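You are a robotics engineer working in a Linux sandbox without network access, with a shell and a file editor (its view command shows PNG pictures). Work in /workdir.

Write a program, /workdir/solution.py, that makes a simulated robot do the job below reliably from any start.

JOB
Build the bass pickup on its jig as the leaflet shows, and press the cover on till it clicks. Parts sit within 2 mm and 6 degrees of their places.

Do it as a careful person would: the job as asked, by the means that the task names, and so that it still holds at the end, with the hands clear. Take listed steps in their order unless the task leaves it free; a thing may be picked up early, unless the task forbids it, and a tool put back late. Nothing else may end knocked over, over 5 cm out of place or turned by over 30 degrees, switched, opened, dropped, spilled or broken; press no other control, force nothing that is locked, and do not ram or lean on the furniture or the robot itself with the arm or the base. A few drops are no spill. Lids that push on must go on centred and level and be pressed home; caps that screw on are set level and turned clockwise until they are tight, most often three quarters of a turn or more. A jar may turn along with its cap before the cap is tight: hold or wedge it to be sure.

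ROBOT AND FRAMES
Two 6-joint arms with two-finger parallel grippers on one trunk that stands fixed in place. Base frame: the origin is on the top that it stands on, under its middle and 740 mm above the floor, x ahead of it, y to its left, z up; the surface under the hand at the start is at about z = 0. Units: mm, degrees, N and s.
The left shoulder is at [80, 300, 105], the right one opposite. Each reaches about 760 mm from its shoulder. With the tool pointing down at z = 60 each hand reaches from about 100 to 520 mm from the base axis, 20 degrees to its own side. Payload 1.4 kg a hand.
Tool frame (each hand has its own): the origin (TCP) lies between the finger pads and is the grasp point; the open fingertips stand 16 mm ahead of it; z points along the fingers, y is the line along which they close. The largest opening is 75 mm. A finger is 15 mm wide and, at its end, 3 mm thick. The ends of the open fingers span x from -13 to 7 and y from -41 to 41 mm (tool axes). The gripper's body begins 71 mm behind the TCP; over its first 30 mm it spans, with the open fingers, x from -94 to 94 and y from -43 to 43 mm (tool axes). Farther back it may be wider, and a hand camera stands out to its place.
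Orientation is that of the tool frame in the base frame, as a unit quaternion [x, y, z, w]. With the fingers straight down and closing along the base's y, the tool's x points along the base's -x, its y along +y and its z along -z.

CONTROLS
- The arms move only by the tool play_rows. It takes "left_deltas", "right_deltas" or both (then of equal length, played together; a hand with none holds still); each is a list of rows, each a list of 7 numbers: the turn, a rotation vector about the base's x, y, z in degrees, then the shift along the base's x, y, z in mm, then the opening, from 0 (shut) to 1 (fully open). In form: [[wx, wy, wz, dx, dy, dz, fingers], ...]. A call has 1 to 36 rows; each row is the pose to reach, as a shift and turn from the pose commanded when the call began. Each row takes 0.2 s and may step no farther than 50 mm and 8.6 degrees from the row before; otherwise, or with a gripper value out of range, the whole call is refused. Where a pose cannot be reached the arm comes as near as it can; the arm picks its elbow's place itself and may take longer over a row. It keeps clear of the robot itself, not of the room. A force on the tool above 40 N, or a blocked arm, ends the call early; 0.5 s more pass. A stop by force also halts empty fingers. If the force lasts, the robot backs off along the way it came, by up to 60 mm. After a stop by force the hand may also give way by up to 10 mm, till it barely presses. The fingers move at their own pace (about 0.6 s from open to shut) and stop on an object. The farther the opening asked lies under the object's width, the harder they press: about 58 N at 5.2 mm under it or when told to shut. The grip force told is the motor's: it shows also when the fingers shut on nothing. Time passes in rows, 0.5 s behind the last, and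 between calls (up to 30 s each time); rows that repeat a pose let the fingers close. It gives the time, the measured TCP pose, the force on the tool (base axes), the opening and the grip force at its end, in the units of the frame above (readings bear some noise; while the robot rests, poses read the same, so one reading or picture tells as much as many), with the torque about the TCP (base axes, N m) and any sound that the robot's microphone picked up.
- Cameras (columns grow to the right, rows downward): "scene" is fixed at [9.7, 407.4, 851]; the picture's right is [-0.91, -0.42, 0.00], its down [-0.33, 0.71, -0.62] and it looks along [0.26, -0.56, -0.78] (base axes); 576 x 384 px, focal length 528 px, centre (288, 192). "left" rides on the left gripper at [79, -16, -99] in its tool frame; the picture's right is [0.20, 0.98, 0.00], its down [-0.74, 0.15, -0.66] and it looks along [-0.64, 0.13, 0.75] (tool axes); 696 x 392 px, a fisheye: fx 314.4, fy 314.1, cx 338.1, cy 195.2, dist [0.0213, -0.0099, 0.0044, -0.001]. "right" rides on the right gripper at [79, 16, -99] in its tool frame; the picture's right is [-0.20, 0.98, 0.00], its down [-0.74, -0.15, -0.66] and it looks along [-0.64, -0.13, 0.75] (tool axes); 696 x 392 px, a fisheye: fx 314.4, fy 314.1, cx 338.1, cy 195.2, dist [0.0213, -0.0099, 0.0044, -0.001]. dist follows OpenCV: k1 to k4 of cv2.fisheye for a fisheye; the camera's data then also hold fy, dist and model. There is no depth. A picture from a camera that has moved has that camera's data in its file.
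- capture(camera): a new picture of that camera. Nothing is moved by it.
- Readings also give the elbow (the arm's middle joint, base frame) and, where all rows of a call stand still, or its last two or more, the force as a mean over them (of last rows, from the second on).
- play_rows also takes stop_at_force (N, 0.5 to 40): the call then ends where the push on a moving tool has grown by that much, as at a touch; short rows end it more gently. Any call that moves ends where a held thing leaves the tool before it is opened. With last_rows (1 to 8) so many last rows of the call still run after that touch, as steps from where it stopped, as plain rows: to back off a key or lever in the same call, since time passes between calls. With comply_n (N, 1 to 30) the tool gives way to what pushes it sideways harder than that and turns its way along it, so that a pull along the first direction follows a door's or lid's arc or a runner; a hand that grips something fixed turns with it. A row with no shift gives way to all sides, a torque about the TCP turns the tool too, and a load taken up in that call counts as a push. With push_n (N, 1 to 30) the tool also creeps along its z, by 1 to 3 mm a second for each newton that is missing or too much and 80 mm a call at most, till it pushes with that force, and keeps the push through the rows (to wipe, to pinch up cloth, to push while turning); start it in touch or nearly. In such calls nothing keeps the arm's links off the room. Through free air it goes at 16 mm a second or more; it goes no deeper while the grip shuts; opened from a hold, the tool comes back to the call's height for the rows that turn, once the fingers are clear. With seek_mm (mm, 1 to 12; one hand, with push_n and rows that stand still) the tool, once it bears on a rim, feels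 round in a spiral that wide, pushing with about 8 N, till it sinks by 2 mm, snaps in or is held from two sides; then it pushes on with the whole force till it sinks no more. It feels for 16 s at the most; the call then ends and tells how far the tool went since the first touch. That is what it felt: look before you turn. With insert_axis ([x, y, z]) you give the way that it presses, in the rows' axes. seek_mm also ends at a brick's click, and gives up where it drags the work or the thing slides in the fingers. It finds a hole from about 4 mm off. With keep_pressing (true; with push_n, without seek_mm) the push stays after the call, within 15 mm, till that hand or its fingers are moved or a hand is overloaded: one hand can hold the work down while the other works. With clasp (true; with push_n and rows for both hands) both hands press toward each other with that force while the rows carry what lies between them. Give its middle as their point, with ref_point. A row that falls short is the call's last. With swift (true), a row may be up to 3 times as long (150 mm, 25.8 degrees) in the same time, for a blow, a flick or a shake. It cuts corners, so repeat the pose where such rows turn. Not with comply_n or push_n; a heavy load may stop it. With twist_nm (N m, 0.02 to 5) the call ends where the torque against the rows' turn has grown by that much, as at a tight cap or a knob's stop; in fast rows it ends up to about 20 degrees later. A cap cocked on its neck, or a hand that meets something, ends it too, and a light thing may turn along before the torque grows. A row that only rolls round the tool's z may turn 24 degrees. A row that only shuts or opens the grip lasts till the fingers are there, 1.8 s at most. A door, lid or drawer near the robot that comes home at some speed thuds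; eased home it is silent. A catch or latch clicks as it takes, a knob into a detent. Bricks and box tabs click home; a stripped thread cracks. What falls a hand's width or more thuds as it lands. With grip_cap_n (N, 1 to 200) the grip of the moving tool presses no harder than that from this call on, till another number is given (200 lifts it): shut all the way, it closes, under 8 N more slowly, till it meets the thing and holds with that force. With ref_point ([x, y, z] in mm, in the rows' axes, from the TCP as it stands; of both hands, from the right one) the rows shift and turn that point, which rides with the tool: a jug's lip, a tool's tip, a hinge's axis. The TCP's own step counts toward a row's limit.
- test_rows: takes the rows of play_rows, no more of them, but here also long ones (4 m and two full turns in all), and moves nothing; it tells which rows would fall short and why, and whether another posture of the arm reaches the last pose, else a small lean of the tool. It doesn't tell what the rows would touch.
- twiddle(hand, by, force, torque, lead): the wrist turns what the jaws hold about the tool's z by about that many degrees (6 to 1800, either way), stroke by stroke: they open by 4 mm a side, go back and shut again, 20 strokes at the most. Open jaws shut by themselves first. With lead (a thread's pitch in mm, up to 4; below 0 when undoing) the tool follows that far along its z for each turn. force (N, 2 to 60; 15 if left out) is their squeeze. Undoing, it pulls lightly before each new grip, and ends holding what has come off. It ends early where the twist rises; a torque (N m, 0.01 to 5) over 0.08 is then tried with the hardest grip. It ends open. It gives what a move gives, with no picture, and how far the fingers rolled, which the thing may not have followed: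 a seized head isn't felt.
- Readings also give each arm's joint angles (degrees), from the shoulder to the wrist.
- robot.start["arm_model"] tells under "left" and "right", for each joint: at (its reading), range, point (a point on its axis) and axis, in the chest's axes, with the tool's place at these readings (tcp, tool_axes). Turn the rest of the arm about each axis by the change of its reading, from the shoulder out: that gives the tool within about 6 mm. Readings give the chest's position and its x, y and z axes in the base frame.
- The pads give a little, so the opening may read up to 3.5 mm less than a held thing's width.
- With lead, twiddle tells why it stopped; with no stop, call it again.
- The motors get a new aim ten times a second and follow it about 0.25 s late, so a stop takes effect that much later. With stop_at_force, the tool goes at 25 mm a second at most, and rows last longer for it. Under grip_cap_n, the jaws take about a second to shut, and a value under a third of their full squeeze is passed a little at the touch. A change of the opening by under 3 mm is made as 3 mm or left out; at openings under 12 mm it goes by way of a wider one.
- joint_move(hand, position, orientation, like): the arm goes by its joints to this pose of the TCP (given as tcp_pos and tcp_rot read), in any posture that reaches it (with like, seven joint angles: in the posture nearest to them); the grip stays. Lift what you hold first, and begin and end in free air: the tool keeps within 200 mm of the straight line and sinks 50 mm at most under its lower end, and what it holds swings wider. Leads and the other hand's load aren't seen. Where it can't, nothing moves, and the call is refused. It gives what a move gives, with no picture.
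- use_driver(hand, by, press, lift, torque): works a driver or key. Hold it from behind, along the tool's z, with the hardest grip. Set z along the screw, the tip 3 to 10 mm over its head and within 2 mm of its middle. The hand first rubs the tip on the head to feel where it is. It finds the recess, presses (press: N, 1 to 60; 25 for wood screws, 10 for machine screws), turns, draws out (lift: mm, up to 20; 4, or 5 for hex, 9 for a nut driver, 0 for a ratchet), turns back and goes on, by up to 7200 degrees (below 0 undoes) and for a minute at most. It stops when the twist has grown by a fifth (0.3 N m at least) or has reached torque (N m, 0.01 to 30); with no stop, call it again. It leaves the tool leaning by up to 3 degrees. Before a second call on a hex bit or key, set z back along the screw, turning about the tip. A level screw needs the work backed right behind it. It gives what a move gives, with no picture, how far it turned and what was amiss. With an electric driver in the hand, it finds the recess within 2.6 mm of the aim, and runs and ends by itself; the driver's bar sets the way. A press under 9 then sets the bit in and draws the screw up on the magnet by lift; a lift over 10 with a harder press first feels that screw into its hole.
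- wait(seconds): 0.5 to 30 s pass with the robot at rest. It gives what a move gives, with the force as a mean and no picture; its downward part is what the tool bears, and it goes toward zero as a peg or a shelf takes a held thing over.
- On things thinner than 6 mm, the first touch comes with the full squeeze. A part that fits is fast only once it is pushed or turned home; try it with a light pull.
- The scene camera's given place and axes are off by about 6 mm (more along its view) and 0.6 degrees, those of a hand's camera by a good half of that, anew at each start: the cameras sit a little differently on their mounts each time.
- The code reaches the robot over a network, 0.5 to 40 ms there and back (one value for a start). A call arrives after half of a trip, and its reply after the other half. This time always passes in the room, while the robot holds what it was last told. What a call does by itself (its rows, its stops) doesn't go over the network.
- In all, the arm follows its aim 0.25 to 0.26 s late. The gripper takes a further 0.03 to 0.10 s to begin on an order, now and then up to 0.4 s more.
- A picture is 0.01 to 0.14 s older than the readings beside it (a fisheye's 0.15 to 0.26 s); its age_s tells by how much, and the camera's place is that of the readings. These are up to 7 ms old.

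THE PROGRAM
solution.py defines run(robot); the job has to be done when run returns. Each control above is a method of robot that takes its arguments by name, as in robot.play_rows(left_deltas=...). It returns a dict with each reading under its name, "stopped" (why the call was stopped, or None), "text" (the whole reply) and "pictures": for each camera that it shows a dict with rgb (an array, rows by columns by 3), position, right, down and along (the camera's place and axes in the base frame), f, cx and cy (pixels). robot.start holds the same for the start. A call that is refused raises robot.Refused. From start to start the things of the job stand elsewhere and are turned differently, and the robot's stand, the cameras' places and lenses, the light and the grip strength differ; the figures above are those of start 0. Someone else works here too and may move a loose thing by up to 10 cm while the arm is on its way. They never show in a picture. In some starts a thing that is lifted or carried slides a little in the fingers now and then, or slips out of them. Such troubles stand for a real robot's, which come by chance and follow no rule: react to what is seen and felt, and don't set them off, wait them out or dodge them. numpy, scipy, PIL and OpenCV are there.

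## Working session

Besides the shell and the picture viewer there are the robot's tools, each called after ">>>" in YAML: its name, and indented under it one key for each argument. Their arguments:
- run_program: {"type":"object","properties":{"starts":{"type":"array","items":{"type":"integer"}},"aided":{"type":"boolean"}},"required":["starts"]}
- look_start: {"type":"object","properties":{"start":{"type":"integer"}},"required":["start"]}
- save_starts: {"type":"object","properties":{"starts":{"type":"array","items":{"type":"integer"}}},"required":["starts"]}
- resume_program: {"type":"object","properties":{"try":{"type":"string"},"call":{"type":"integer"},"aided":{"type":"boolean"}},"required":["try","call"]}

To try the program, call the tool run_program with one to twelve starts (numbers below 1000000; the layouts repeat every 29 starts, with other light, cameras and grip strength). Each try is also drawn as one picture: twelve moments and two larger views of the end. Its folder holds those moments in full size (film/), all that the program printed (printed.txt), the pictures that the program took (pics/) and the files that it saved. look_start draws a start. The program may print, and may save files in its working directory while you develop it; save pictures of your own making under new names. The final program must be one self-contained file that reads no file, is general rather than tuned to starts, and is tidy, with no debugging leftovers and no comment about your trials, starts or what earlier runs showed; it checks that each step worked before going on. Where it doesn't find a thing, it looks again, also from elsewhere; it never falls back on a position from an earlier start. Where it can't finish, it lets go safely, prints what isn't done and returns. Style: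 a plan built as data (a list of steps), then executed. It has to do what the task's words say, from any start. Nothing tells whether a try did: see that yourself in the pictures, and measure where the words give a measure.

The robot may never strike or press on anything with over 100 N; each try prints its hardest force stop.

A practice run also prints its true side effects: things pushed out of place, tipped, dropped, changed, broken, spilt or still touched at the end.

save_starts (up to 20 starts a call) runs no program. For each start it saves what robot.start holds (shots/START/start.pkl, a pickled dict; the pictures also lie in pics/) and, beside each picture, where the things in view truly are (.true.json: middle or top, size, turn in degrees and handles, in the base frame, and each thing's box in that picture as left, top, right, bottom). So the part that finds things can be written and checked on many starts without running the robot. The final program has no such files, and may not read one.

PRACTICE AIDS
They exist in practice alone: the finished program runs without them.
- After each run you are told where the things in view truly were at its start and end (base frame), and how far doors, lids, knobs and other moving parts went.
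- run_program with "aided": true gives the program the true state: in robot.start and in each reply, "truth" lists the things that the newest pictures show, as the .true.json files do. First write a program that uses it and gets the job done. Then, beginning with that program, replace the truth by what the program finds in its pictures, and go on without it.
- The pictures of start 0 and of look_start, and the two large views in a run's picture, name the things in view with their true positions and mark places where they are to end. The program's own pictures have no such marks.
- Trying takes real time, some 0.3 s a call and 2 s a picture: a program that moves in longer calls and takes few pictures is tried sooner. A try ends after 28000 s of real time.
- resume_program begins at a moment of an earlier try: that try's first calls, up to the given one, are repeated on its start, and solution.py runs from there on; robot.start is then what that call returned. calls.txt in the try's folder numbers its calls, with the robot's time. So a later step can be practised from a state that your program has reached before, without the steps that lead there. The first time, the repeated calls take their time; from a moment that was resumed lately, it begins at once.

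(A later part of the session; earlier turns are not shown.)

```bash
cd /workdir && cat src/70_builder.py
```

```text
# ---------------------------------------------------------------- choosing how to hold and where to put

class Seat:
    """Where a part is to go: a place on a base thing, or on the mat. It may sit there in any of the twin poses."""

    def __init__(self, kind, base, place, twins=None):
        self.kind, self.base, self.place = kind, base, place
        self.entry, self.rest = (kind.entry, kind.rest) if base else (2, 0)
        self.twins = twins or [flat(yaw=yaw) for yaw in range(0, 360, 20 if kind is POLE else 180)]

    def at(self, height=0., aside=(0, 0)):
        return (self.base.T if self.base else np.eye(4)) @ self.place @ flat(*aside, height)


@dataclass
class Grasp:
    hand: Hand
    grip: np.ndarray    # the tool's pose in the thing's frame
    opening: float
    goal: np.ndarray    # the tool's pose at the seat


def pinch(x, tip, yaw, pitch, roll=0):
    """The tool's pose with the lowest corner of the fingertips at this height. Below zero they pitch off the camera."""
    lean = rot((roll * DEG, 0, 0)) @ rot((0, pitch * DEG, 0))
    return flat(x, 0, tip + 7 * abs(np.sin(pitch * DEG)), yaw) @ pose(lean) @ DOWN @ pose(p=-TIP)


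def backed(T, height):
    """The tool's pose T, moved up between the planes of its pads."""
    return pose(p=height * unit(UP - T[2, 1] * T[:3, 1])) @ T


class Planner:
    def __init__(self, bench, hands):
        self.bench, self.hands = bench, hands
        self.setbacks = []    # the tool's poses in grasps that came to nothing

    def nearest_hand(self, point):
        return min(self.hands, key=lambda hand: hand.distance(point))

    def grips(self, thing, hand, seat):
        """Tool poses in the thing's frame that could hold it, each with a cost and as they are once it hangs square."""
        kind, (_, width, height) = thing.kind, thing.shape.size
        if thing.lying:
            for yaw, pitch, x in itertools.product((0, 180), (-46, -40, 40, 30, 15, 0, -20), (0, -6, 6)):
                yield abs(pitch) / 10 + abs(x), *[inv(LYING) @ pinch(x, .5, yaw, pitch)] * 2
            for yaw, pitch in itertools.product((90, -90), (0, -20, 20, -35)):
                yield 20 + abs(pitch), *[inv(LYING) @ pinch(0, .5, yaw, pitch)] * 2
        elif thing.fallen:
            for side, roll in itertools.product(range(0, 360, 90), (0, -15, 15, -30, 30)):
                frame, square = (pose(rot((a * DEG, 0, 0)), UP * height / 2) for a in (side + roll, side))
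                lean, depth = tilt(thing.T @ frame), np.abs(frame[:3, 2]) @ thing.shape.size / 2 - 1.5
                tips = (-depth, 0) if lean < 40 else ()
                for yaw, pitch, x, tip in itertools.product((0, 180), (0, -20, 15), (0, -20, 20), tips):
                    cost = abs(roll) + .7 * lean + abs(pitch) + abs(x) + 10 * (tip == 0)
                    yield cost, frame @ pinch(x, tip, yaw, pitch), square @ pinch(x, tip, yaw, pitch)
        elif kind is POLE:
            outward = hand.chain.bearing(thing.middle) - heading(thing.T)
            for turn, pitch in itertools.product(range(-100, 101, 20), (0, -10, -20, -30, -38, -45, 15, 30)):
                yield abs(pitch), *[pinch(0, kind.tip, outward + turn, pitch)] * 2
        elif kind is PLATE:
            # Two of its posts give a better hold than its thin edges, and can be got at whatever it leans on.
            for yaw, pitch in itertools.product((0, 180), (0, -10, -20, -30, 12)):
                for x in (-POST_X, POST_X):
                    yield abs(pitch), *[pinch(x, height + .5, yaw, pitch)] * 2
                for x in (0, -12, 12, -24, 24):
                    yield abs(pitch) + abs(x) + 25 + tilt(thing.T), *[pinch(x, kind.tip, yaw, pitch)] * 2
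        else:
            shifts = (0,) if kind is BAR and seat.base else (0, -12, 12, -24, 24, -32, 32)
            rolls = [roll for roll in (0, -7, 7, -13, 13) if kind.tip + width * abs(roll) * DEG <= .7 * height]
            for yaw, pitch in itertools.product((90, -90), (0, -10, -20)) if kind is BAR and not seat.base else ():
                yield 20 + abs(pitch), *[pinch(0, kind.tip, yaw, pitch)] * 2
            for yaw, pitch, x, roll in itertools.product((0, 180), (0, -10, -20, -30, 12), shifts, rolls):
                tip = kind.tip + width / 2 * abs(np.sin(roll * DEG))
                yield abs(pitch) + abs(x) + 3 * abs(roll), pinch(x, tip, yaw, pitch, roll), pinch(x, tip, yaw, pitch)

    def twins(self, thing, hand, held, seat, spare):
        """The twin poses in which the hand can set down a part held like this, each with the tool's pose.

        A plan asks for some degrees and a little room to spare, as the part never sits in the fingers quite as planned.
        """
        options = [(twin, seat.at(seat.rest) @ twin @ inv(held)) for twin in seat.twins]
        for twin, low in sorted(options, key=lambda option: abs(hand.twist(option[1])) + 3 * tilt(option[1] @ DOWN)):
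            high = raised(low, seat.entry + 6 - seat.rest)
            if low[2, 2] < -.55 and abs(hand.twist(low)) < 125 and all(hand.reaches(T, spare) for T in (high, low)):
                if self.bench.clearance(low, thing.breadth(held) + 6, thing) > 1 + spare / 4:
                    yield twin, low

    def cost(self, thing, hand, tool):
        """Is infinite for a wrist that is turned too far, and for a grasp like two that came to nothing."""
        alike = sum(np.linalg.norm(twist_of(inv(T) @ tool) * (60, 60, 60, 1, 1, 1)) < 16 for T in self.setbacks)
        if alike > 1 or abs(hand.twist(tool)) > 125:
            return np.inf
        return hand.distance(thing.middle) / 40 + (hand.twist(tool) / 35) ** 2 + 20 * alike

    def grasps(self, thing, seat):
        """The grasps that bring the thing to the seat: the handiest first, and last those with little room."""
        options = [(cost + self.cost(thing, hand, thing.T @ grip), hand, grip, square)
                   for hand in self.hands if max(hand.distance(thing.middle), hand.distance(seat.at()[:3, 3])) < 625
                   for cost, grip, square in self.grips(thing, hand, seat)]
        narrow = []
        for cost, hand, grip, square in sorted(options, key=lambda option: option[0]):
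            tool = thing.T @ grip
            if not (cost < np.inf and hand.reaches(raised(tool, 12)) and hand.reaches(tool)):
                continue
            openings = np.minimum(thing.breadth(inv(grip if thing.fallen else square)) + np.array([13, 7]), OPEN)
            room, opening = max((self.bench.clearance(tool, w, thing), w) for w in openings)
            for _, goal in itertools.islice(self.twins(thing, hand, inv(square), seat, 1.5), int(room > .5)):
                if room < 3:
                    narrow.append((room, Grasp(hand, grip, opening, goal)))
                else:
                    yield Grasp(hand, grip, opening, goal)
        yield from (grasp for _, grasp in sorted(narrow, key=lambda option: -option[0]))

    def spots(self, thing, start):
        """Some free seats on the mat that suit both the hand that has to fetch the thing and the one that builds."""
        radius = max(thing.shape.size[0] / 2 + 18, 34)
        hands = [thing.holder or self.nearest_hand(start), self.nearest_hand(self.bench.all(JIG)[0].middle)]
        places = self.bench.ground.open_places(radius)
        for other in self.bench.things:
            if other is not thing and not other.holder:
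                places = places[cdist(places[:, :2], other.points[::3, :2]).min(1) > radius]
        reach = cdist(places, [hand.chain.foot for hand in hands])
        way, cramped = np.linalg.norm((places - start)[:, :2], axis=1), 220 - np.linalg.norm(places, axis=1)
        cost = np.abs(reach - 300).max(1) + .2 * way + 100 * (way < 30) + 2 * np.maximum(cramped, 0)
        for _ in range(4):
            if np.isfinite(cost).any():
                place = places[cost.argmin()]
                cost[np.linalg.norm(places - place, axis=1) < 45] = np.inf
                yield flat(*place, np.mean([hand.chain.bearing(place) for hand in hands]))

    def resting_places(self, thing, start):
        """Seats on the mat for a thing that is now at the start; a pole piece stands there if it can.

        Where the hand can't turn a thing upright, it lets go of it at a lean from which it rights itself.
        """
        spots = list(self.spots(thing, start))
        if thing.fallen:
            steepest = np.arctan2(*thing.shape.size[1:]) - 13 * DEG
            turns = itertools.product((0, np.pi), (0, np.pi), (0, -steepest, steepest))
            twins = [resting(thing.shape, rot(UP * yaw) @ rot((face + roll, 0, 0))) for yaw, face, roll in turns]
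            return [Seat(thing.kind, None, spot, twins) for spot in spots]
        if thing.kind is not POLE:
            return [Seat(thing.kind, None, spot) for spot in spots]
        turns = itertools.product(range(0, 360, 20), (-10, 10) if thing.lying else (0,), (np.eye(4), UPENDED))
        standing = [flat(yaw=yaw) @ pose(rot((0, lean * DEG, 0))) @ end for yaw, lean, end in turns]
        lying = [flat(yaw=yaw) @ LYING for yaw in (0, 180)]
        return [Seat(POLE, None, spot, twins) for twins in (standing, lying) for spot in spots]


# ---------------------------------------------------------------- doing the job

# Where to look from: the distance and outward bearing from the arm's foot, the fingers' pitch and the wrist's turn.
VIEWS = [(170, bearing, 20, 0) for bearing in (-10, -45, -78)] + \
        [(330, bearing, 0, 0) for bearing in (-75, -50, -25, 0, 25, 50)] + [(170, 70, 20, 0), (170, 30, 20, 0)]
MORE_VIEWS = [(250, bearing, 18, 0) for bearing in range(-80, 61, 28)] + \
             list(itertools.product((200, 400), range(-60, 41, 33), [0], (-75, 75)))
PARKED = (190, 50, 0, 0)
HIGH = 122    # the tool's height for passing over unknown things
ATTEMPTS = 12


class Builder:
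    def __init__(self, robot):
        self.robot, self.bench, self.hands = robot, Bench(Filter()), []
        for side in ("left", "right"):
            self.hands.append(Hand(robot, side, self.bench, self.hands))
        self.planner = Planner(self.bench, self.hands)
        self.work = {}                    # the jig and the parts built so far, by name
        self.begun = set()                # the names of the parts that have been gone for
        self.clue = np.zeros(3)           # where a search begins: where something was last taken or lost
        self.slipped_near_work = False    # whether a pole piece has, and so may have dropped into a hole

    # ---- looking

    def look(self, hand):
        view = View(self.robot.capture(camera=hand.side)["pictures"][hand.side])
        hand.mounts.append(inv(hand.read) @ view.given)
        if hand.calibrations < 2 and hand.width > OPEN - 5:
            hand.calibrations += self.bench.calibrate(hand, view)
        self.bench.review(hand, view)
        self.bench.discover(hand, view)
        if len(hand.mounts) > 2:
            self.bench.ground.note(view, hand.camera, [t for t in self.bench.things if t.hits > 1 and not t.holder])
        return view

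    def viewpoint(self, hand, radius, bearing, pitch, turn):
        foot = hand.chain.foot
        return hand.within_reach(flat(*foot, bearing * np.sign(foot[1])) @ pinch(radius, HIGH - TIP[2], turn, pitch))

    def look_from(self, hand, T, height=HIGH):
        hand.opening = OPEN
        hand.travel(T, HIGH if hand.parked else height)
        hand.parked = False
        self.look(hand)

    def is_free(self, hand, T):
        """Whether the open hand can go to T without meeting anything."""
        if self.bench.clearance(T, OPEN) < 3 or not hand.reaches(T):
            return False
        self.park(but=hand)
        return hand.gets_to(T)

    def overlook(self, hand, place, side=0):
        """Looks at a place from above, if the hand gets there: from a side that shows it and hasn't misled before."""
        over = flat(*place[:2], 0, hand.chain.bearing(place))
        side += sum(np.linalg.norm(t.middle - place) < 15 for t in self.bench.mistakes)
        views = itertools.product((10, 50, -30), np.roll((0, -45, 45, -90, 90), side), (0, -20))
        poses = [over @ flat(yaw=turn) @ pinch(-back, 75, 0, pitch) for back, turn, pitch in views]
        solids = [s for t in self.bench.things if not t.holder and gap(place[None], t.solids) > 2 for s in t.solids]
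        for T in sorted(poses, key=lambda T: hidden(place[None], (T @ hand.mount)[:3, 3], solids, 4)[0]):
            T = hand.within_reach(T)
            if self.is_free(hand, T):
                return self.look_from(hand, T, self.cruise(hand))

    def park(self, but=None):
        for hand in self.hands:
            if hand is not but and not hand.parked:
                hand.opening = OPEN
                hand.travel(self.viewpoint(hand, *PARKED), HIGH)
                hand.parked = True

    def found(self, kind, besides):
        """The things of a kind that have been seen twice and aren't built in. Without one, takes second looks."""
        for _ in range(kind.count + 1):
            things = [t for t in self.bench.all(kind, kind.fallen) if not t.built and t not in besides]
            if not things or max(t.hits for t in things) > 1:
                return [t for t in things if t.hits > 1]
            self.overlook(self.planner.nearest_hand(things[0].middle), things[0].middle, side=1)
            if things[0].hits < 2:
                self.bench.dismiss(things[0])
        return []

    def look_round(self, wide):
        """Takes one look after another, first at the clue from several sides."""
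        def remoteness(option):
            return np.linalg.norm((apply(option[1], (-50, 0, 0)) - self.clue)[:2]) + 100 * option[0].parked
        for side in (0, 3, 4) if self.clue.any() else ():
            yield self.overlook(self.planner.nearest_hand(self.clue), self.clue, side)
        views = [(hand, self.viewpoint(hand, *view)) for hand in self.hands for view in MORE_VIEWS + VIEWS]
        for hand, T in sorted(views, key=remoteness)[:None if wide else 3]:
            if self.is_free(hand, T):
                yield self.look_from(hand, T)

    def search(self, kind, besides=(), wide=True):
        """Looks round till it has found things of a kind."""
        if things := self.found(kind, besides):
            return things
        if kind not in self.bench.lost and not kind.fixed:
            self.bench.lost.append(kind)
        for _ in self.look_round(wide):
            if things := self.found(kind, besides):
                return things
        if wide:
            raise Failure(f"no {kind.name} is to be seen")
        return []

    def confirm(self, thing, hand, close):
        """Makes sure that the thing that the hand goes for is there. Close by, the fingers may hide much of it."""
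        view = self.look(hand)
        if thing.seen is None and not close:
            hover, opening = hand.tool, hand.opening
            self.overlook(hand, thing.middle, side=1)
            hand.opening, view = opening, None
< truncated lines 268-291 >
...t):
        for grasp in itertools.islice(self.planner.grasps(thing, seat), 40):
            self.park(but=grasp.hand)
            if grasp.hand.gets_to(thing.T @ grasp.grip) and grasp.hand.gets_to(grasp.goal):
                return grasp
        return None

    def choose_twin(self, thing, seat):
        twins = self.planner.twins(thing, thing.holder, thing.T, seat, -1.5)
        return next((twin for twin, goal in twins if thing.holder.gets_to(goal)), None)

    def move(self, thing, seat):
        """Takes the thing to the seat. Gives the hand and the twin pose, or None if there is no way to hold it."""
        grasp = self.choose_grasp(thing, seat)
        if not grasp:
            return None
        self.planner.setbacks.append(thing.T @ grasp.grip)
        self.take(thing, grasp)
        twin = self.choose_twin(thing, seat)
        if twin is None:
            raise Mishap(f"the {thing.kind.name} can't be set down as it is held")
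        self.put(thing, seat, twin)
        self.planner.setbacks.pop()
        return grasp.hand, twin

    def take(self, thing, grasp):
        def tool(height=0.):
            return backed(thing.T @ grasp.grip, height)
        hand, self.clue = grasp.hand, thing.middle
        hand.sounds.clear()
        above = thing.points[:, 2].max() - apply(tool(), TIP)[2] + 8
        hand.opening = min(grasp.opening + 25, OPEN)
        hand.travel(hand.within_reach(tool(above + 22)), HIGH if hand.parked else self.cruise(hand))
        hand.parked = False
        self.confirm(thing, hand, close=False)
        hand.opening = grasp.opening
        hand.settle(hand.within_reach(tool(above)), 1.5, 5, pace=10)
        hand.settle(hand.within_reach(tool(above - 6)), 1, 3)
        hand.follow([hand.nudge(tool(1))], pace=8)
        hand.settle(tool(), .8, 4)
        self.confirm(thing, hand, close=True)
        if hand.miss(tool()) > 1.5 and not hand.settle(tool(), 2.5, 3):
            raise Mishap(f"the fingers don't get round the {thing.kind.name}")
        if thing.kind is PLATE:
            hand.follow([raised(hand.aim, -3)])
        hand.grip(0, grip_cap_n=thing.kind.force)
        if not self.holds(thing, hand):
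            hand.grip(grasp.opening)
            self.bench.forget(thing)
            raise Mishap(f"the fingers have missed the {thing.kind.name}")
        self.bench.attach(thing, hand)
        hand.go(hand.within_reach(raised(hand.tool, 25)), pace=8)
        self.inspect(thing, hand)

    def inspect(self, thing, hand):
        """Makes sure that the thing is still in the fingers, and sees how it lies there."""
        if not self.holds(thing, hand):
            raise Mishap(f"the {thing.kind.name} has slipped out")
        self.look(hand)

    def lower(self, thing, seat, twin, aside, till, free_lag):
        """Lowers the held thing in line with its seat, down to a height or till it bears. Gives the height reached."""
        hand = thing.holder
        for step in range(40):
            height = (inv(seat.at()) @ hand.tool @ thing.T @ inv(twin))[2, 3]
            if height < till or hand.lag > free_lag + 8:
                break
            if height > seat.entry - 1:
                goal = seat.at(height, aside) @ twin @ inv(thing.T)
                astray = hand.miss(goal, thing.shape.size[0] / 2 + 15) > .6 + .03 * step
                down = 2.5 if height > seat.entry + 5 else .3 if astray and height < seat.entry + 2.5 else 1.5
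                hand.follow([raised(hand.nudge(goal, .6), -down)], pace=2)
            else:
                hand.follow([raised(hand.aim, -3.5)], pace=1.5)
        return height

    def put(self, thing, seat, twin):
        """Carries the held thing to the seat, lowers it in and lets go."""
        def tool(height, aside=(0, 0)):
            return seat.at(height, aside) @ twin @ inv(thing.T)
        hand = thing.holder
        hand.travel(hand.within_reach(tool(seat.entry + 19)), self.cruise(hand))
        self.inspect(thing, hand)
        for aside in np.array([(0, 0), (0, 0), (1, 0), (-1, 0), (0, 1), (0, -1)]):
            hand.follow([hand.nudge(hand.within_reach(tool(seat.entry + 10, aside)))], pace=5)
            if seat.base:
                self.lower(thing, seat, twin, aside, seat.entry + 6, hand.lag)
                self.inspect(thing, hand)
            free_lag = hand.lag
            height = self.lower(thing, seat, twin, aside, seat.rest - 3, free_lag)
            if seat.base and thing.kind is not POLE and (height > seat.rest + 1.5 or thing.kind is BAR):
                hand.wiggle(3.5)
                height = self.lower(thing, seat, twin, aside, seat.rest - 3, free_lag + 2)
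            if height < seat.rest + 2.5 or not seat.base:
                break
            if thing.kind is POLE and abs(height - seat.entry) < 4:
                self.bench.touch(thing, seat.base, seat.entry - height)
            hand.go(hand.within_reach(tool(seat.entry + 16)), pace=5)
        else:
            raise Mishap(f"the {thing.kind.name} doesn't go in")
        hand.follow([raised(hand.aim, 6)])
        hand.grip(min(thing.breadth(thing.T) + 6, OPEN))
        self.bench.detach(thing)
        self.clue = thing.middle
        hand.go(hand.within_reach(backed(hand.tool, thing.points[:, 2].max() - apply(hand.tool, TIP)[2] + 14)), pace=8)
        if not seat.base:
            if thing.kind is POLE or thing.fallen:
                self.bench.forget(thing)
            self.overlook(hand, self.clue)

    def set_aside(self, things):
        """Moves one of the things to a handy, free place."""
        if not any(self.move(t, seat) for t in things for seat in self.planner.resting_places(t, t.middle)):
            self.bench.forget(things[0])
            raise Mishap(f"no hand gets at the {things[0].kind.name}")

    def put_away(self, thing):
        for seat in self.planner.resting_places(thing, self.clue):
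            twin = self.choose_twin(thing, seat)
            if twin is not None:
                return self.put(thing, seat, twin)
        raise Failure(f"there is no place for the {thing.kind.name}")

    def recover(self):
        """Empties the hands after a mishap, has a look at the place and finds what has fallen."""
        for hand in self.hands:
            thing = self.bench.held(hand)
            if thing:
                self.clue = apply(hand.tool, thing.middle)
            if thing and self.holds(thing, hand):
                self.put_away(thing)
            elif thing:
                self.bench.forget(thing)
                kind = upright(thing.kind)
                self.clue = self.clue * (1, 1, 0) + 10 * UP
                self.slipped_near_work |= kind is POLE and np.linalg.norm(self.clue - self.work["jig"].middle) < 120
                self.search(kind, self.bench.all(kind, kind.fallen), wide=kind is not POLE)
            elif not hand.parked:
                self.overlook(hand, self.clue)

    def press(self, hand, T, limit, until=None):
        """Presses on a place with the shut fingertips, up to a force or until a sound. Gives the height they got to."""
        tool = hand.within_reach(raised(flat(*T[:3, 3], hand.chain.bearing(T[:3, 3])) @ pinch(0, 0, 0, 0), 8))
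        hand.opening = 0
        hand.travel(hand.within_reach(raised(tool, 10)), self.cruise(hand))
        hand.settle(tool, 1.2)
        free = hand.force[2]
        for _ in range(30):
            level = raised(tool, hand.tool[2, 3] - tool[2, 3])
            hand.follow([raised(hand.nudge(level, .5), -5)], pace=2)
            if hand.force[2] - free > limit or np.linalg.norm(hand.force) > 36 or until and until():
                break
        height = (hand.tool - tool)[2, 3] + T[2, 3] + 8
        hand.go(hand.within_reach(raised(tool, 12)), pace=10)
        return height

    def seated(self, thing, seat, hand, twin):
        """Whether a part that was just let go sits in its seat."""
        if thing.kind is POLE:
            return self.sunk(thing, seat, hand)
        height, lean = (4.2, 6) if thing.kind is COVER else (1.5, 2.5)
        for side in range(3):
            if side:
                self.overlook(hand, seat.at()[:3, 3], side - 1)
            self.look(hand)
            off = twist_of(inv(seat.at() @ twin) @ thing.T)
            if thing.seen and off[5] < height and np.hypot(*off[3:5]) < 1.5 and np.linalg.norm(off[:3]) < lean * DEG:
                return True
        return False

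    def sunk(self, thing, seat, hand):
        """Whether a pole piece fills its hole. If it stands high or is too faint to measure, it is pressed home."""
        length, just_put_in = POLE.shape.size[2], thing.hits > 0
        for side in range(2):
            self.bench.tie(thing, seat.base, seat.place, spread(.3, (.2, .2, 2)))
            if side:
                self.overlook(hand, seat.at()[:3, 3], side)
            view = self.look(hand)
            measured = self.bench.track(thing, hand, view)
            shows = self.bench.plugs(thing, hand, view)
            if shows and measured and (thing.T - seat.at())[2, 3] < 1.5:
                return True
            if shows or side and just_put_in:
                if -3.7 < self.press(hand, raised(thing.T, length), 12) - seat.at(length)[2, 3] < 1:
                    self.bench.tie(thing, seat.base, seat.place, spread(.3, .3))
                    return True
        self.bench.forget(thing)
        return False

    def filled(self, seat):
        """Whether a pole piece has got into this seat unnoticed."""
        thing, hand = Thing(POLE, seat.at()), self.planner.nearest_hand(seat.at()[:3, 3])
        self.overlook(hand, thing.middle)
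        thing.built = True
        self.bench.add(thing, FIT_ERROR)
        return self.sunk(thing, seat, hand)

    # ---- the steps: each gives True once it is done, and is called again till then

    def survey(self):
        for hand in self.hands:
            self.look(hand)
            for view in VIEWS:
                T = self.viewpoint(hand, *view)
                if all(abs(T[1, 3] - jig.middle[1]) < 430 for jig in self.bench.all(JIG)):
                    self.look_from(hand, T)
            self.park()
        self.bench.ground.find_walls(self.robot.start["left_tcp_pos"][0] + 20)
        self.work["jig"] = self.search(JIG)[0]
        self.clue = self.work["jig"].middle
        return True

    def strays(self):
        """The loose things on the jig; a base plate comes last, as the others may lie on it."""
        jig = self.work["jig"].solids[:1]
        things = [t for t in self.bench.things if t.loose and gap(t.points * (1, 1, 0), jig) < 1]
        return sorted(things, key=lambda t: t.kind is PLATE)

    def clear_jig(self):
        return all(t.kind is PLATE for t in self.strays()) or self.set_aside(self.strays())

    def fit(self, name, kind, base, place):
        seat = Seat(kind, self.work[base], place)
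        strays = [t for t in self.strays() if t.hits > 1 and upright(t.kind) in self.bench.lost]
        if len(strays) > 1:
            return self.set_aside(strays)
        if kind is POLE and (self.slipped_near_work or name in self.begun) and not strays and self.filled(seat):
            return True
        self.begun.add(name)
        things = strays or sorted(self.search(kind), key=lambda t: np.linalg.norm(t.middle - seat.at()[:3, 3]))
        for thing in things:
            outcome = thing.kind is kind and not thing.lying and self.move(thing, seat)
            if outcome:
                thing.built = True
                thing.built = thing.sits = self.seated(thing, seat, *outcome)
                if not thing.built:
                    raise Mishap(f"the {name} doesn't sit right")
                self.work[name] = thing
                return True
        return self.set_aside(things)

    def snap(self, name):
        def heard():
            return any("snap" in sound or "click" in sound for sound in hand.sounds)
        cover = self.work[name]
        hand = self.planner.nearest_hand(cover.middle)
        self.park(but=hand)
        hand.travel(hand.within_reach(raised(hand.tool, 1)), HIGH if hand.parked else 0)
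        hand.parked = False
        self.press(hand, raised(cover.T, cover.shape.size[2]), 40, heard)
        if not heard():
            raise Mishap("the cover doesn't click")
        return True

    def retire(self):
        self.park()
        return True

    def carry_out(self, action, arguments):
        troubled = False
        for _ in range(ATTEMPTS):
            try:
                if troubled:
                    self.recover()
                troubled = False
                if getattr(self, action)(*arguments):
                    return
            except TROUBLES as trouble:
                troubled = True
                print(f"Trying again: {trouble}.")
        raise Failure("it didn't work in several attempts")

    def let_go(self):
        """Sets down what is held, in a free place or else right below the hand, and takes the hands away."""
        with contextlib.suppress(Failure, *TROUBLES):
            self.recover()
        for hand in self.hands:
            if thing := self.bench.held(hand):
                with contextlib.suppress(*TROUBLES):
                    height = apply(hand.tool, thing.points)[:, 2].min()
                    hand.follow([raised(hand.aim, -height)], pace=5, stop_at_force=15)
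                with contextlib.suppress(*TROUBLES):
                    hand.grip(min(hand.width + 10, OPEN))
        with contextlib.suppress(*TROUBLES):
            self.park()


def make_plan():
    """The steps of the leaflet: what each is for, the Builder's method and its arguments."""
    coils = {"first coil": 15, "second coil": -15}
    poles = itertools.product(coils, (-28.5, -9.5, 9.5, 28.5))
    return [
        ("find the jig and the parts", "survey", ()),
        ("clear the jig", "clear_jig", ()),
        ("set the base plate on the jig's pins", "fit", ("base plate", PLATE, "jig", flat(z=20.2))),
        ("lay the bar between the studs", "fit", ("bar", BAR, "base plate", flat(z=2.3))),
        *((f"set the {name} on its posts", "fit", (name, COIL, "base plate", flat(0, y, 9.1)))
          for name, y in coils.items()),
        *((f"put in pole piece {n}", "fit", (f"pole piece {n}", POLE, coil, flat(x, 0, -6.4)))
          for n, (coil, x) in enumerate(poles, 1)),
        ("set the cover on", "fit", ("cover", COVER, "base plate", flat(z=2.3))),
        ("press the cover till it clicks", "snap", ("cover",)),
        ("take the hands clear", "retire", ()),
    ]


def run(robot):
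    builder, plan = Builder(robot), make_plan()
    for index, (_, action, arguments) in enumerate(plan):
        try:
            builder.carry_out(action, arguments)
        except Failure as failure:
            builder.let_go()
            print(f"Stopped, as {failure}. Not done: {'; '.join(step[0] for step in plan[index:])}.")
            return
    print("The pickup is built and its cover has clicked.")
```

```bash
cd /workdir && cat dev/sh.py && ls runs/049_start230 && cut -c1-200 runs/049_start230/dev.txt | sed -n '/ TAKE base/,$p' | grep -v "lower" | head -90
```

```text
import gzip,pickle,sys,cv2,glob,numpy as np
# sh.py run[_start] cols scale box|- n n n   (drawn views v###.png, box in units of the 696x392 picture)
run=sys.argv[1].split('_'); d=glob.glob(f'/workdir/runs/{int(run[0]):03d}_start{run[1] if len(run)>1 else "*"}')[0]
cols,sc=int(sys.argv[2]),float(sys.argv[3]); box=None if sys.argv[4]=='-' else list(map(int,sys.argv[4].split(',')))
ims=[]
for n in sys.argv[5:]:
    if n[0]=='r': im=np.ascontiguousarray(pickle.load(gzip.open(f'{d}/s{int(n[1:]):03d}.pkl'))['pic']['rgb'][...,::-1]).astype(np.uint8); im=cv2.resize(im[::-1,::-1] if im.shape[1]==696 else im,(1392,784),interpolation=cv2.INTER_CUBIC)
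    else: im=cv2.imread(f'{d}/v{int(n):03d}.jpg')
    if box: x,y,w,h=[2*b for b in box]; im=im[y:y+h,x:x+w]
    im=cv2.resize(im,None,fx=sc/2,fy=sc/2,interpolation=cv2.INTER_AREA if sc<2 else cv2.INTER_CUBIC); cv2.putText(im,n,(im.shape[1]-45,15),0,.5,(0,255,255),1); ims.append(im)
while len(ims)%cols: ims.append(ims[0]*0)
cv2.imwrite('/workdir/tmp/a.png',np.vstack([np.hstack(ims[i:i+cols]) for i in range(0,len(ims),cols)]))
c0.pkl
c38.pkl
c75.pkl
calls.txt
dev.txt
film
film.png
log.pkl
pics
printed.txt
r247.pkl
r97.pkl
s001.pkl
s003.pkl
s005.pkl
s007.pkl
s009.pkl
s011.pkl
s013.pkl
s015.pkl
s017.pkl
s019.pkl
s021.pkl
s023.pkl
s025.pkl
s027.pkl
s029.pkl
s031.pkl
s033.pkl
s035.pkl
s037.pkl
s042.pkl
s050.pkl
s053.pkl
s056.pkl
s075.pkl
s080.pkl
s090.pkl
s094.pkl
s101.pkl
s104.pkl
s107.pkl
s113.pkl
s124.pkl
s129.pkl
s132.pkl
s135.pkl
s155.pkl
s175.pkl
s195.pkl
s212.pkl
s233.pkl
s250.pkl
s274.pkl
s278.pkl
s285.pkl
s289.pkl
s292.pkl
s294.pkl
s310.pkl
solution.py
v001.jpg
v003.jpg
v005.jpg
v007.jpg
v009.jpg
v011.jpg
v013.jpg
v015.jpg
v017.jpg
v019.jpg
v021.jpg
v023.jpg
v025.jpg
v027.jpg
v029.jpg
v031.jpg
v033.jpg
v035.jpg
v037.jpg
v042.jpg
v050.jpg
v053.jpg
v056.jpg
v075.jpg
v080.jpg
v090.jpg
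v094.jpg
v101.jpg
v104.jpg
v107.jpg
v113.jpg
v124.jpg
v129.jpg
v132.jpg
v135.jpg
v155.jpg
v175.jpg
v195.jpg
v212.jpg
v233.jpg
v250.jpg
v274.jpg
v278.jpg
v285.jpg
v289.jpg
v292.jpg
v294.jpg
v310.jpg
78 TAKE base plate [267.  91.  17.] t21 left r294 grip [41.  0. 19.] [  0.   0. 180.] 50.5
80   look l 0.3s ba72 ji97 ba85 po89 po81 po87 ra98 po96 co88 po93 po94
90   look l 0.3s co100 ji96 ba46! po78 po85 po86 po100 po91
94   look l 0.4s co99 ji96 *ba78 po90 po82 po93 po92 po96 po96
94   held w 36.3 [-1.6  2.   2.8  0.5  4.5 -3.5]
95 PUT base plate on jig
97 DROP base plate 11 14
97 PRINT Trying again: dropped on purpose.
97 RECOVER t129.4
101   look r 2.2s po98 ji66 po80 po89 co100 po94 po89 po100? ba96 +base@288,-14,16t24
104   look r 0.5s co99 ba96 po91 ji95 co100 po94 po96 ba80
107   look r 0.4s co91 po98 ji95 co100 po95 ra100 po91 po96 ba89 st84 +stan@304,132,2
107 LANDED base plate [([291.0, -11.0, 23.0], -79.0, 23)] found [([289.0, -14.0, 16.0], 23)]
111 TAKE base plate [289. -14.  16.] t23 left r388 grip [41.  0. 19.] [  0.   0. 180.] 50.5
113   look l 0.3s ba64 po91 ji95 co100 po87 ra100 po76 co89 po94 po60 ba92 st96
124   look l 0.3s ba75 po93 ji89 co100 po89 po79 ba89 st100
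129   look l 0.5s ba76 po91 ji83 co100 po87 po56 po100 po100 *ba27! st100
129   held w 36.3 [ 0.6  0.   1.4 -0.  -0.   0. ]
130 PUT base plate on jig
132   look l 0.3s po91 ji90 co100 po92 po98 po98 po76 po98 *ba14!
135   look l 0.3s po87 ji94 co100 po92 po96 po95 po89 po98 *ba14!
155   look l 0.4s po91 ji94 co100 po85 po93 po89 po100 po94 po98 *ba16!
175   look l 0.4s po91 ji91 co100 po91 po98 po89 po100 po80 po98 *ba15!
195   look l 0.3s po91 ji92 co100 po93 po98 po95 po90 po96 *ba16!
212   look l 0.4s po91 ji93 co100 po91 po96 po92 po100 po78 po98 *ba13!
233   look l 0.4s po96 ji92 co100 po93 po98 po95 po100 po97 po98 *ba16!
247 PRINT Trying again: the base plate doesn't go in.
247 RECOVER t314.6
248 PUT base plate on [156. 152.]
250   look l 0.4s ji96 po83 po98 po93 po81 *ba22!
274   look l 0.6s co98 ji100 po98 po91 ba94 st97
276 TAKE base plate [156. 146.   1.] t0 left r181 grip [41.  0. 19.] [  0.   0. 180.] 50.5
278   look l 0.5s ji93 po82 po92 po87 ra100 po93 ba88 st95
285   look l 0.5s ji94 po87 po93 po93 po82 ba82
289   look l 0.5s ji95 po91 po91 po96 po87 *ba76 st100
289   held w 36.6 [ 0.1 -0.4  0.  -0.1  0.  -0. ]
290 PUT base plate on jig
292   look l 0.4s po93 ji93 co100 po91 po96 po98 po91 po96 *ba54!
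294   look l 0.4s po89 ji87 co100 po95 po93 po95 po100 po96 po98 *ba51!
310   look l 0.4s po87 ji92 co100 po92 po91 po98 po91 po93 po96 ba66
310   SEATED True 0.66 [-0.9 -0.1 -0.8 -0.4  0.5 -0.3] [([328.0, -50.0, 29.0], -90.0, 0)]
310 PRINT The pickup is built and its cover has clicked.
310 END 380 s real
```

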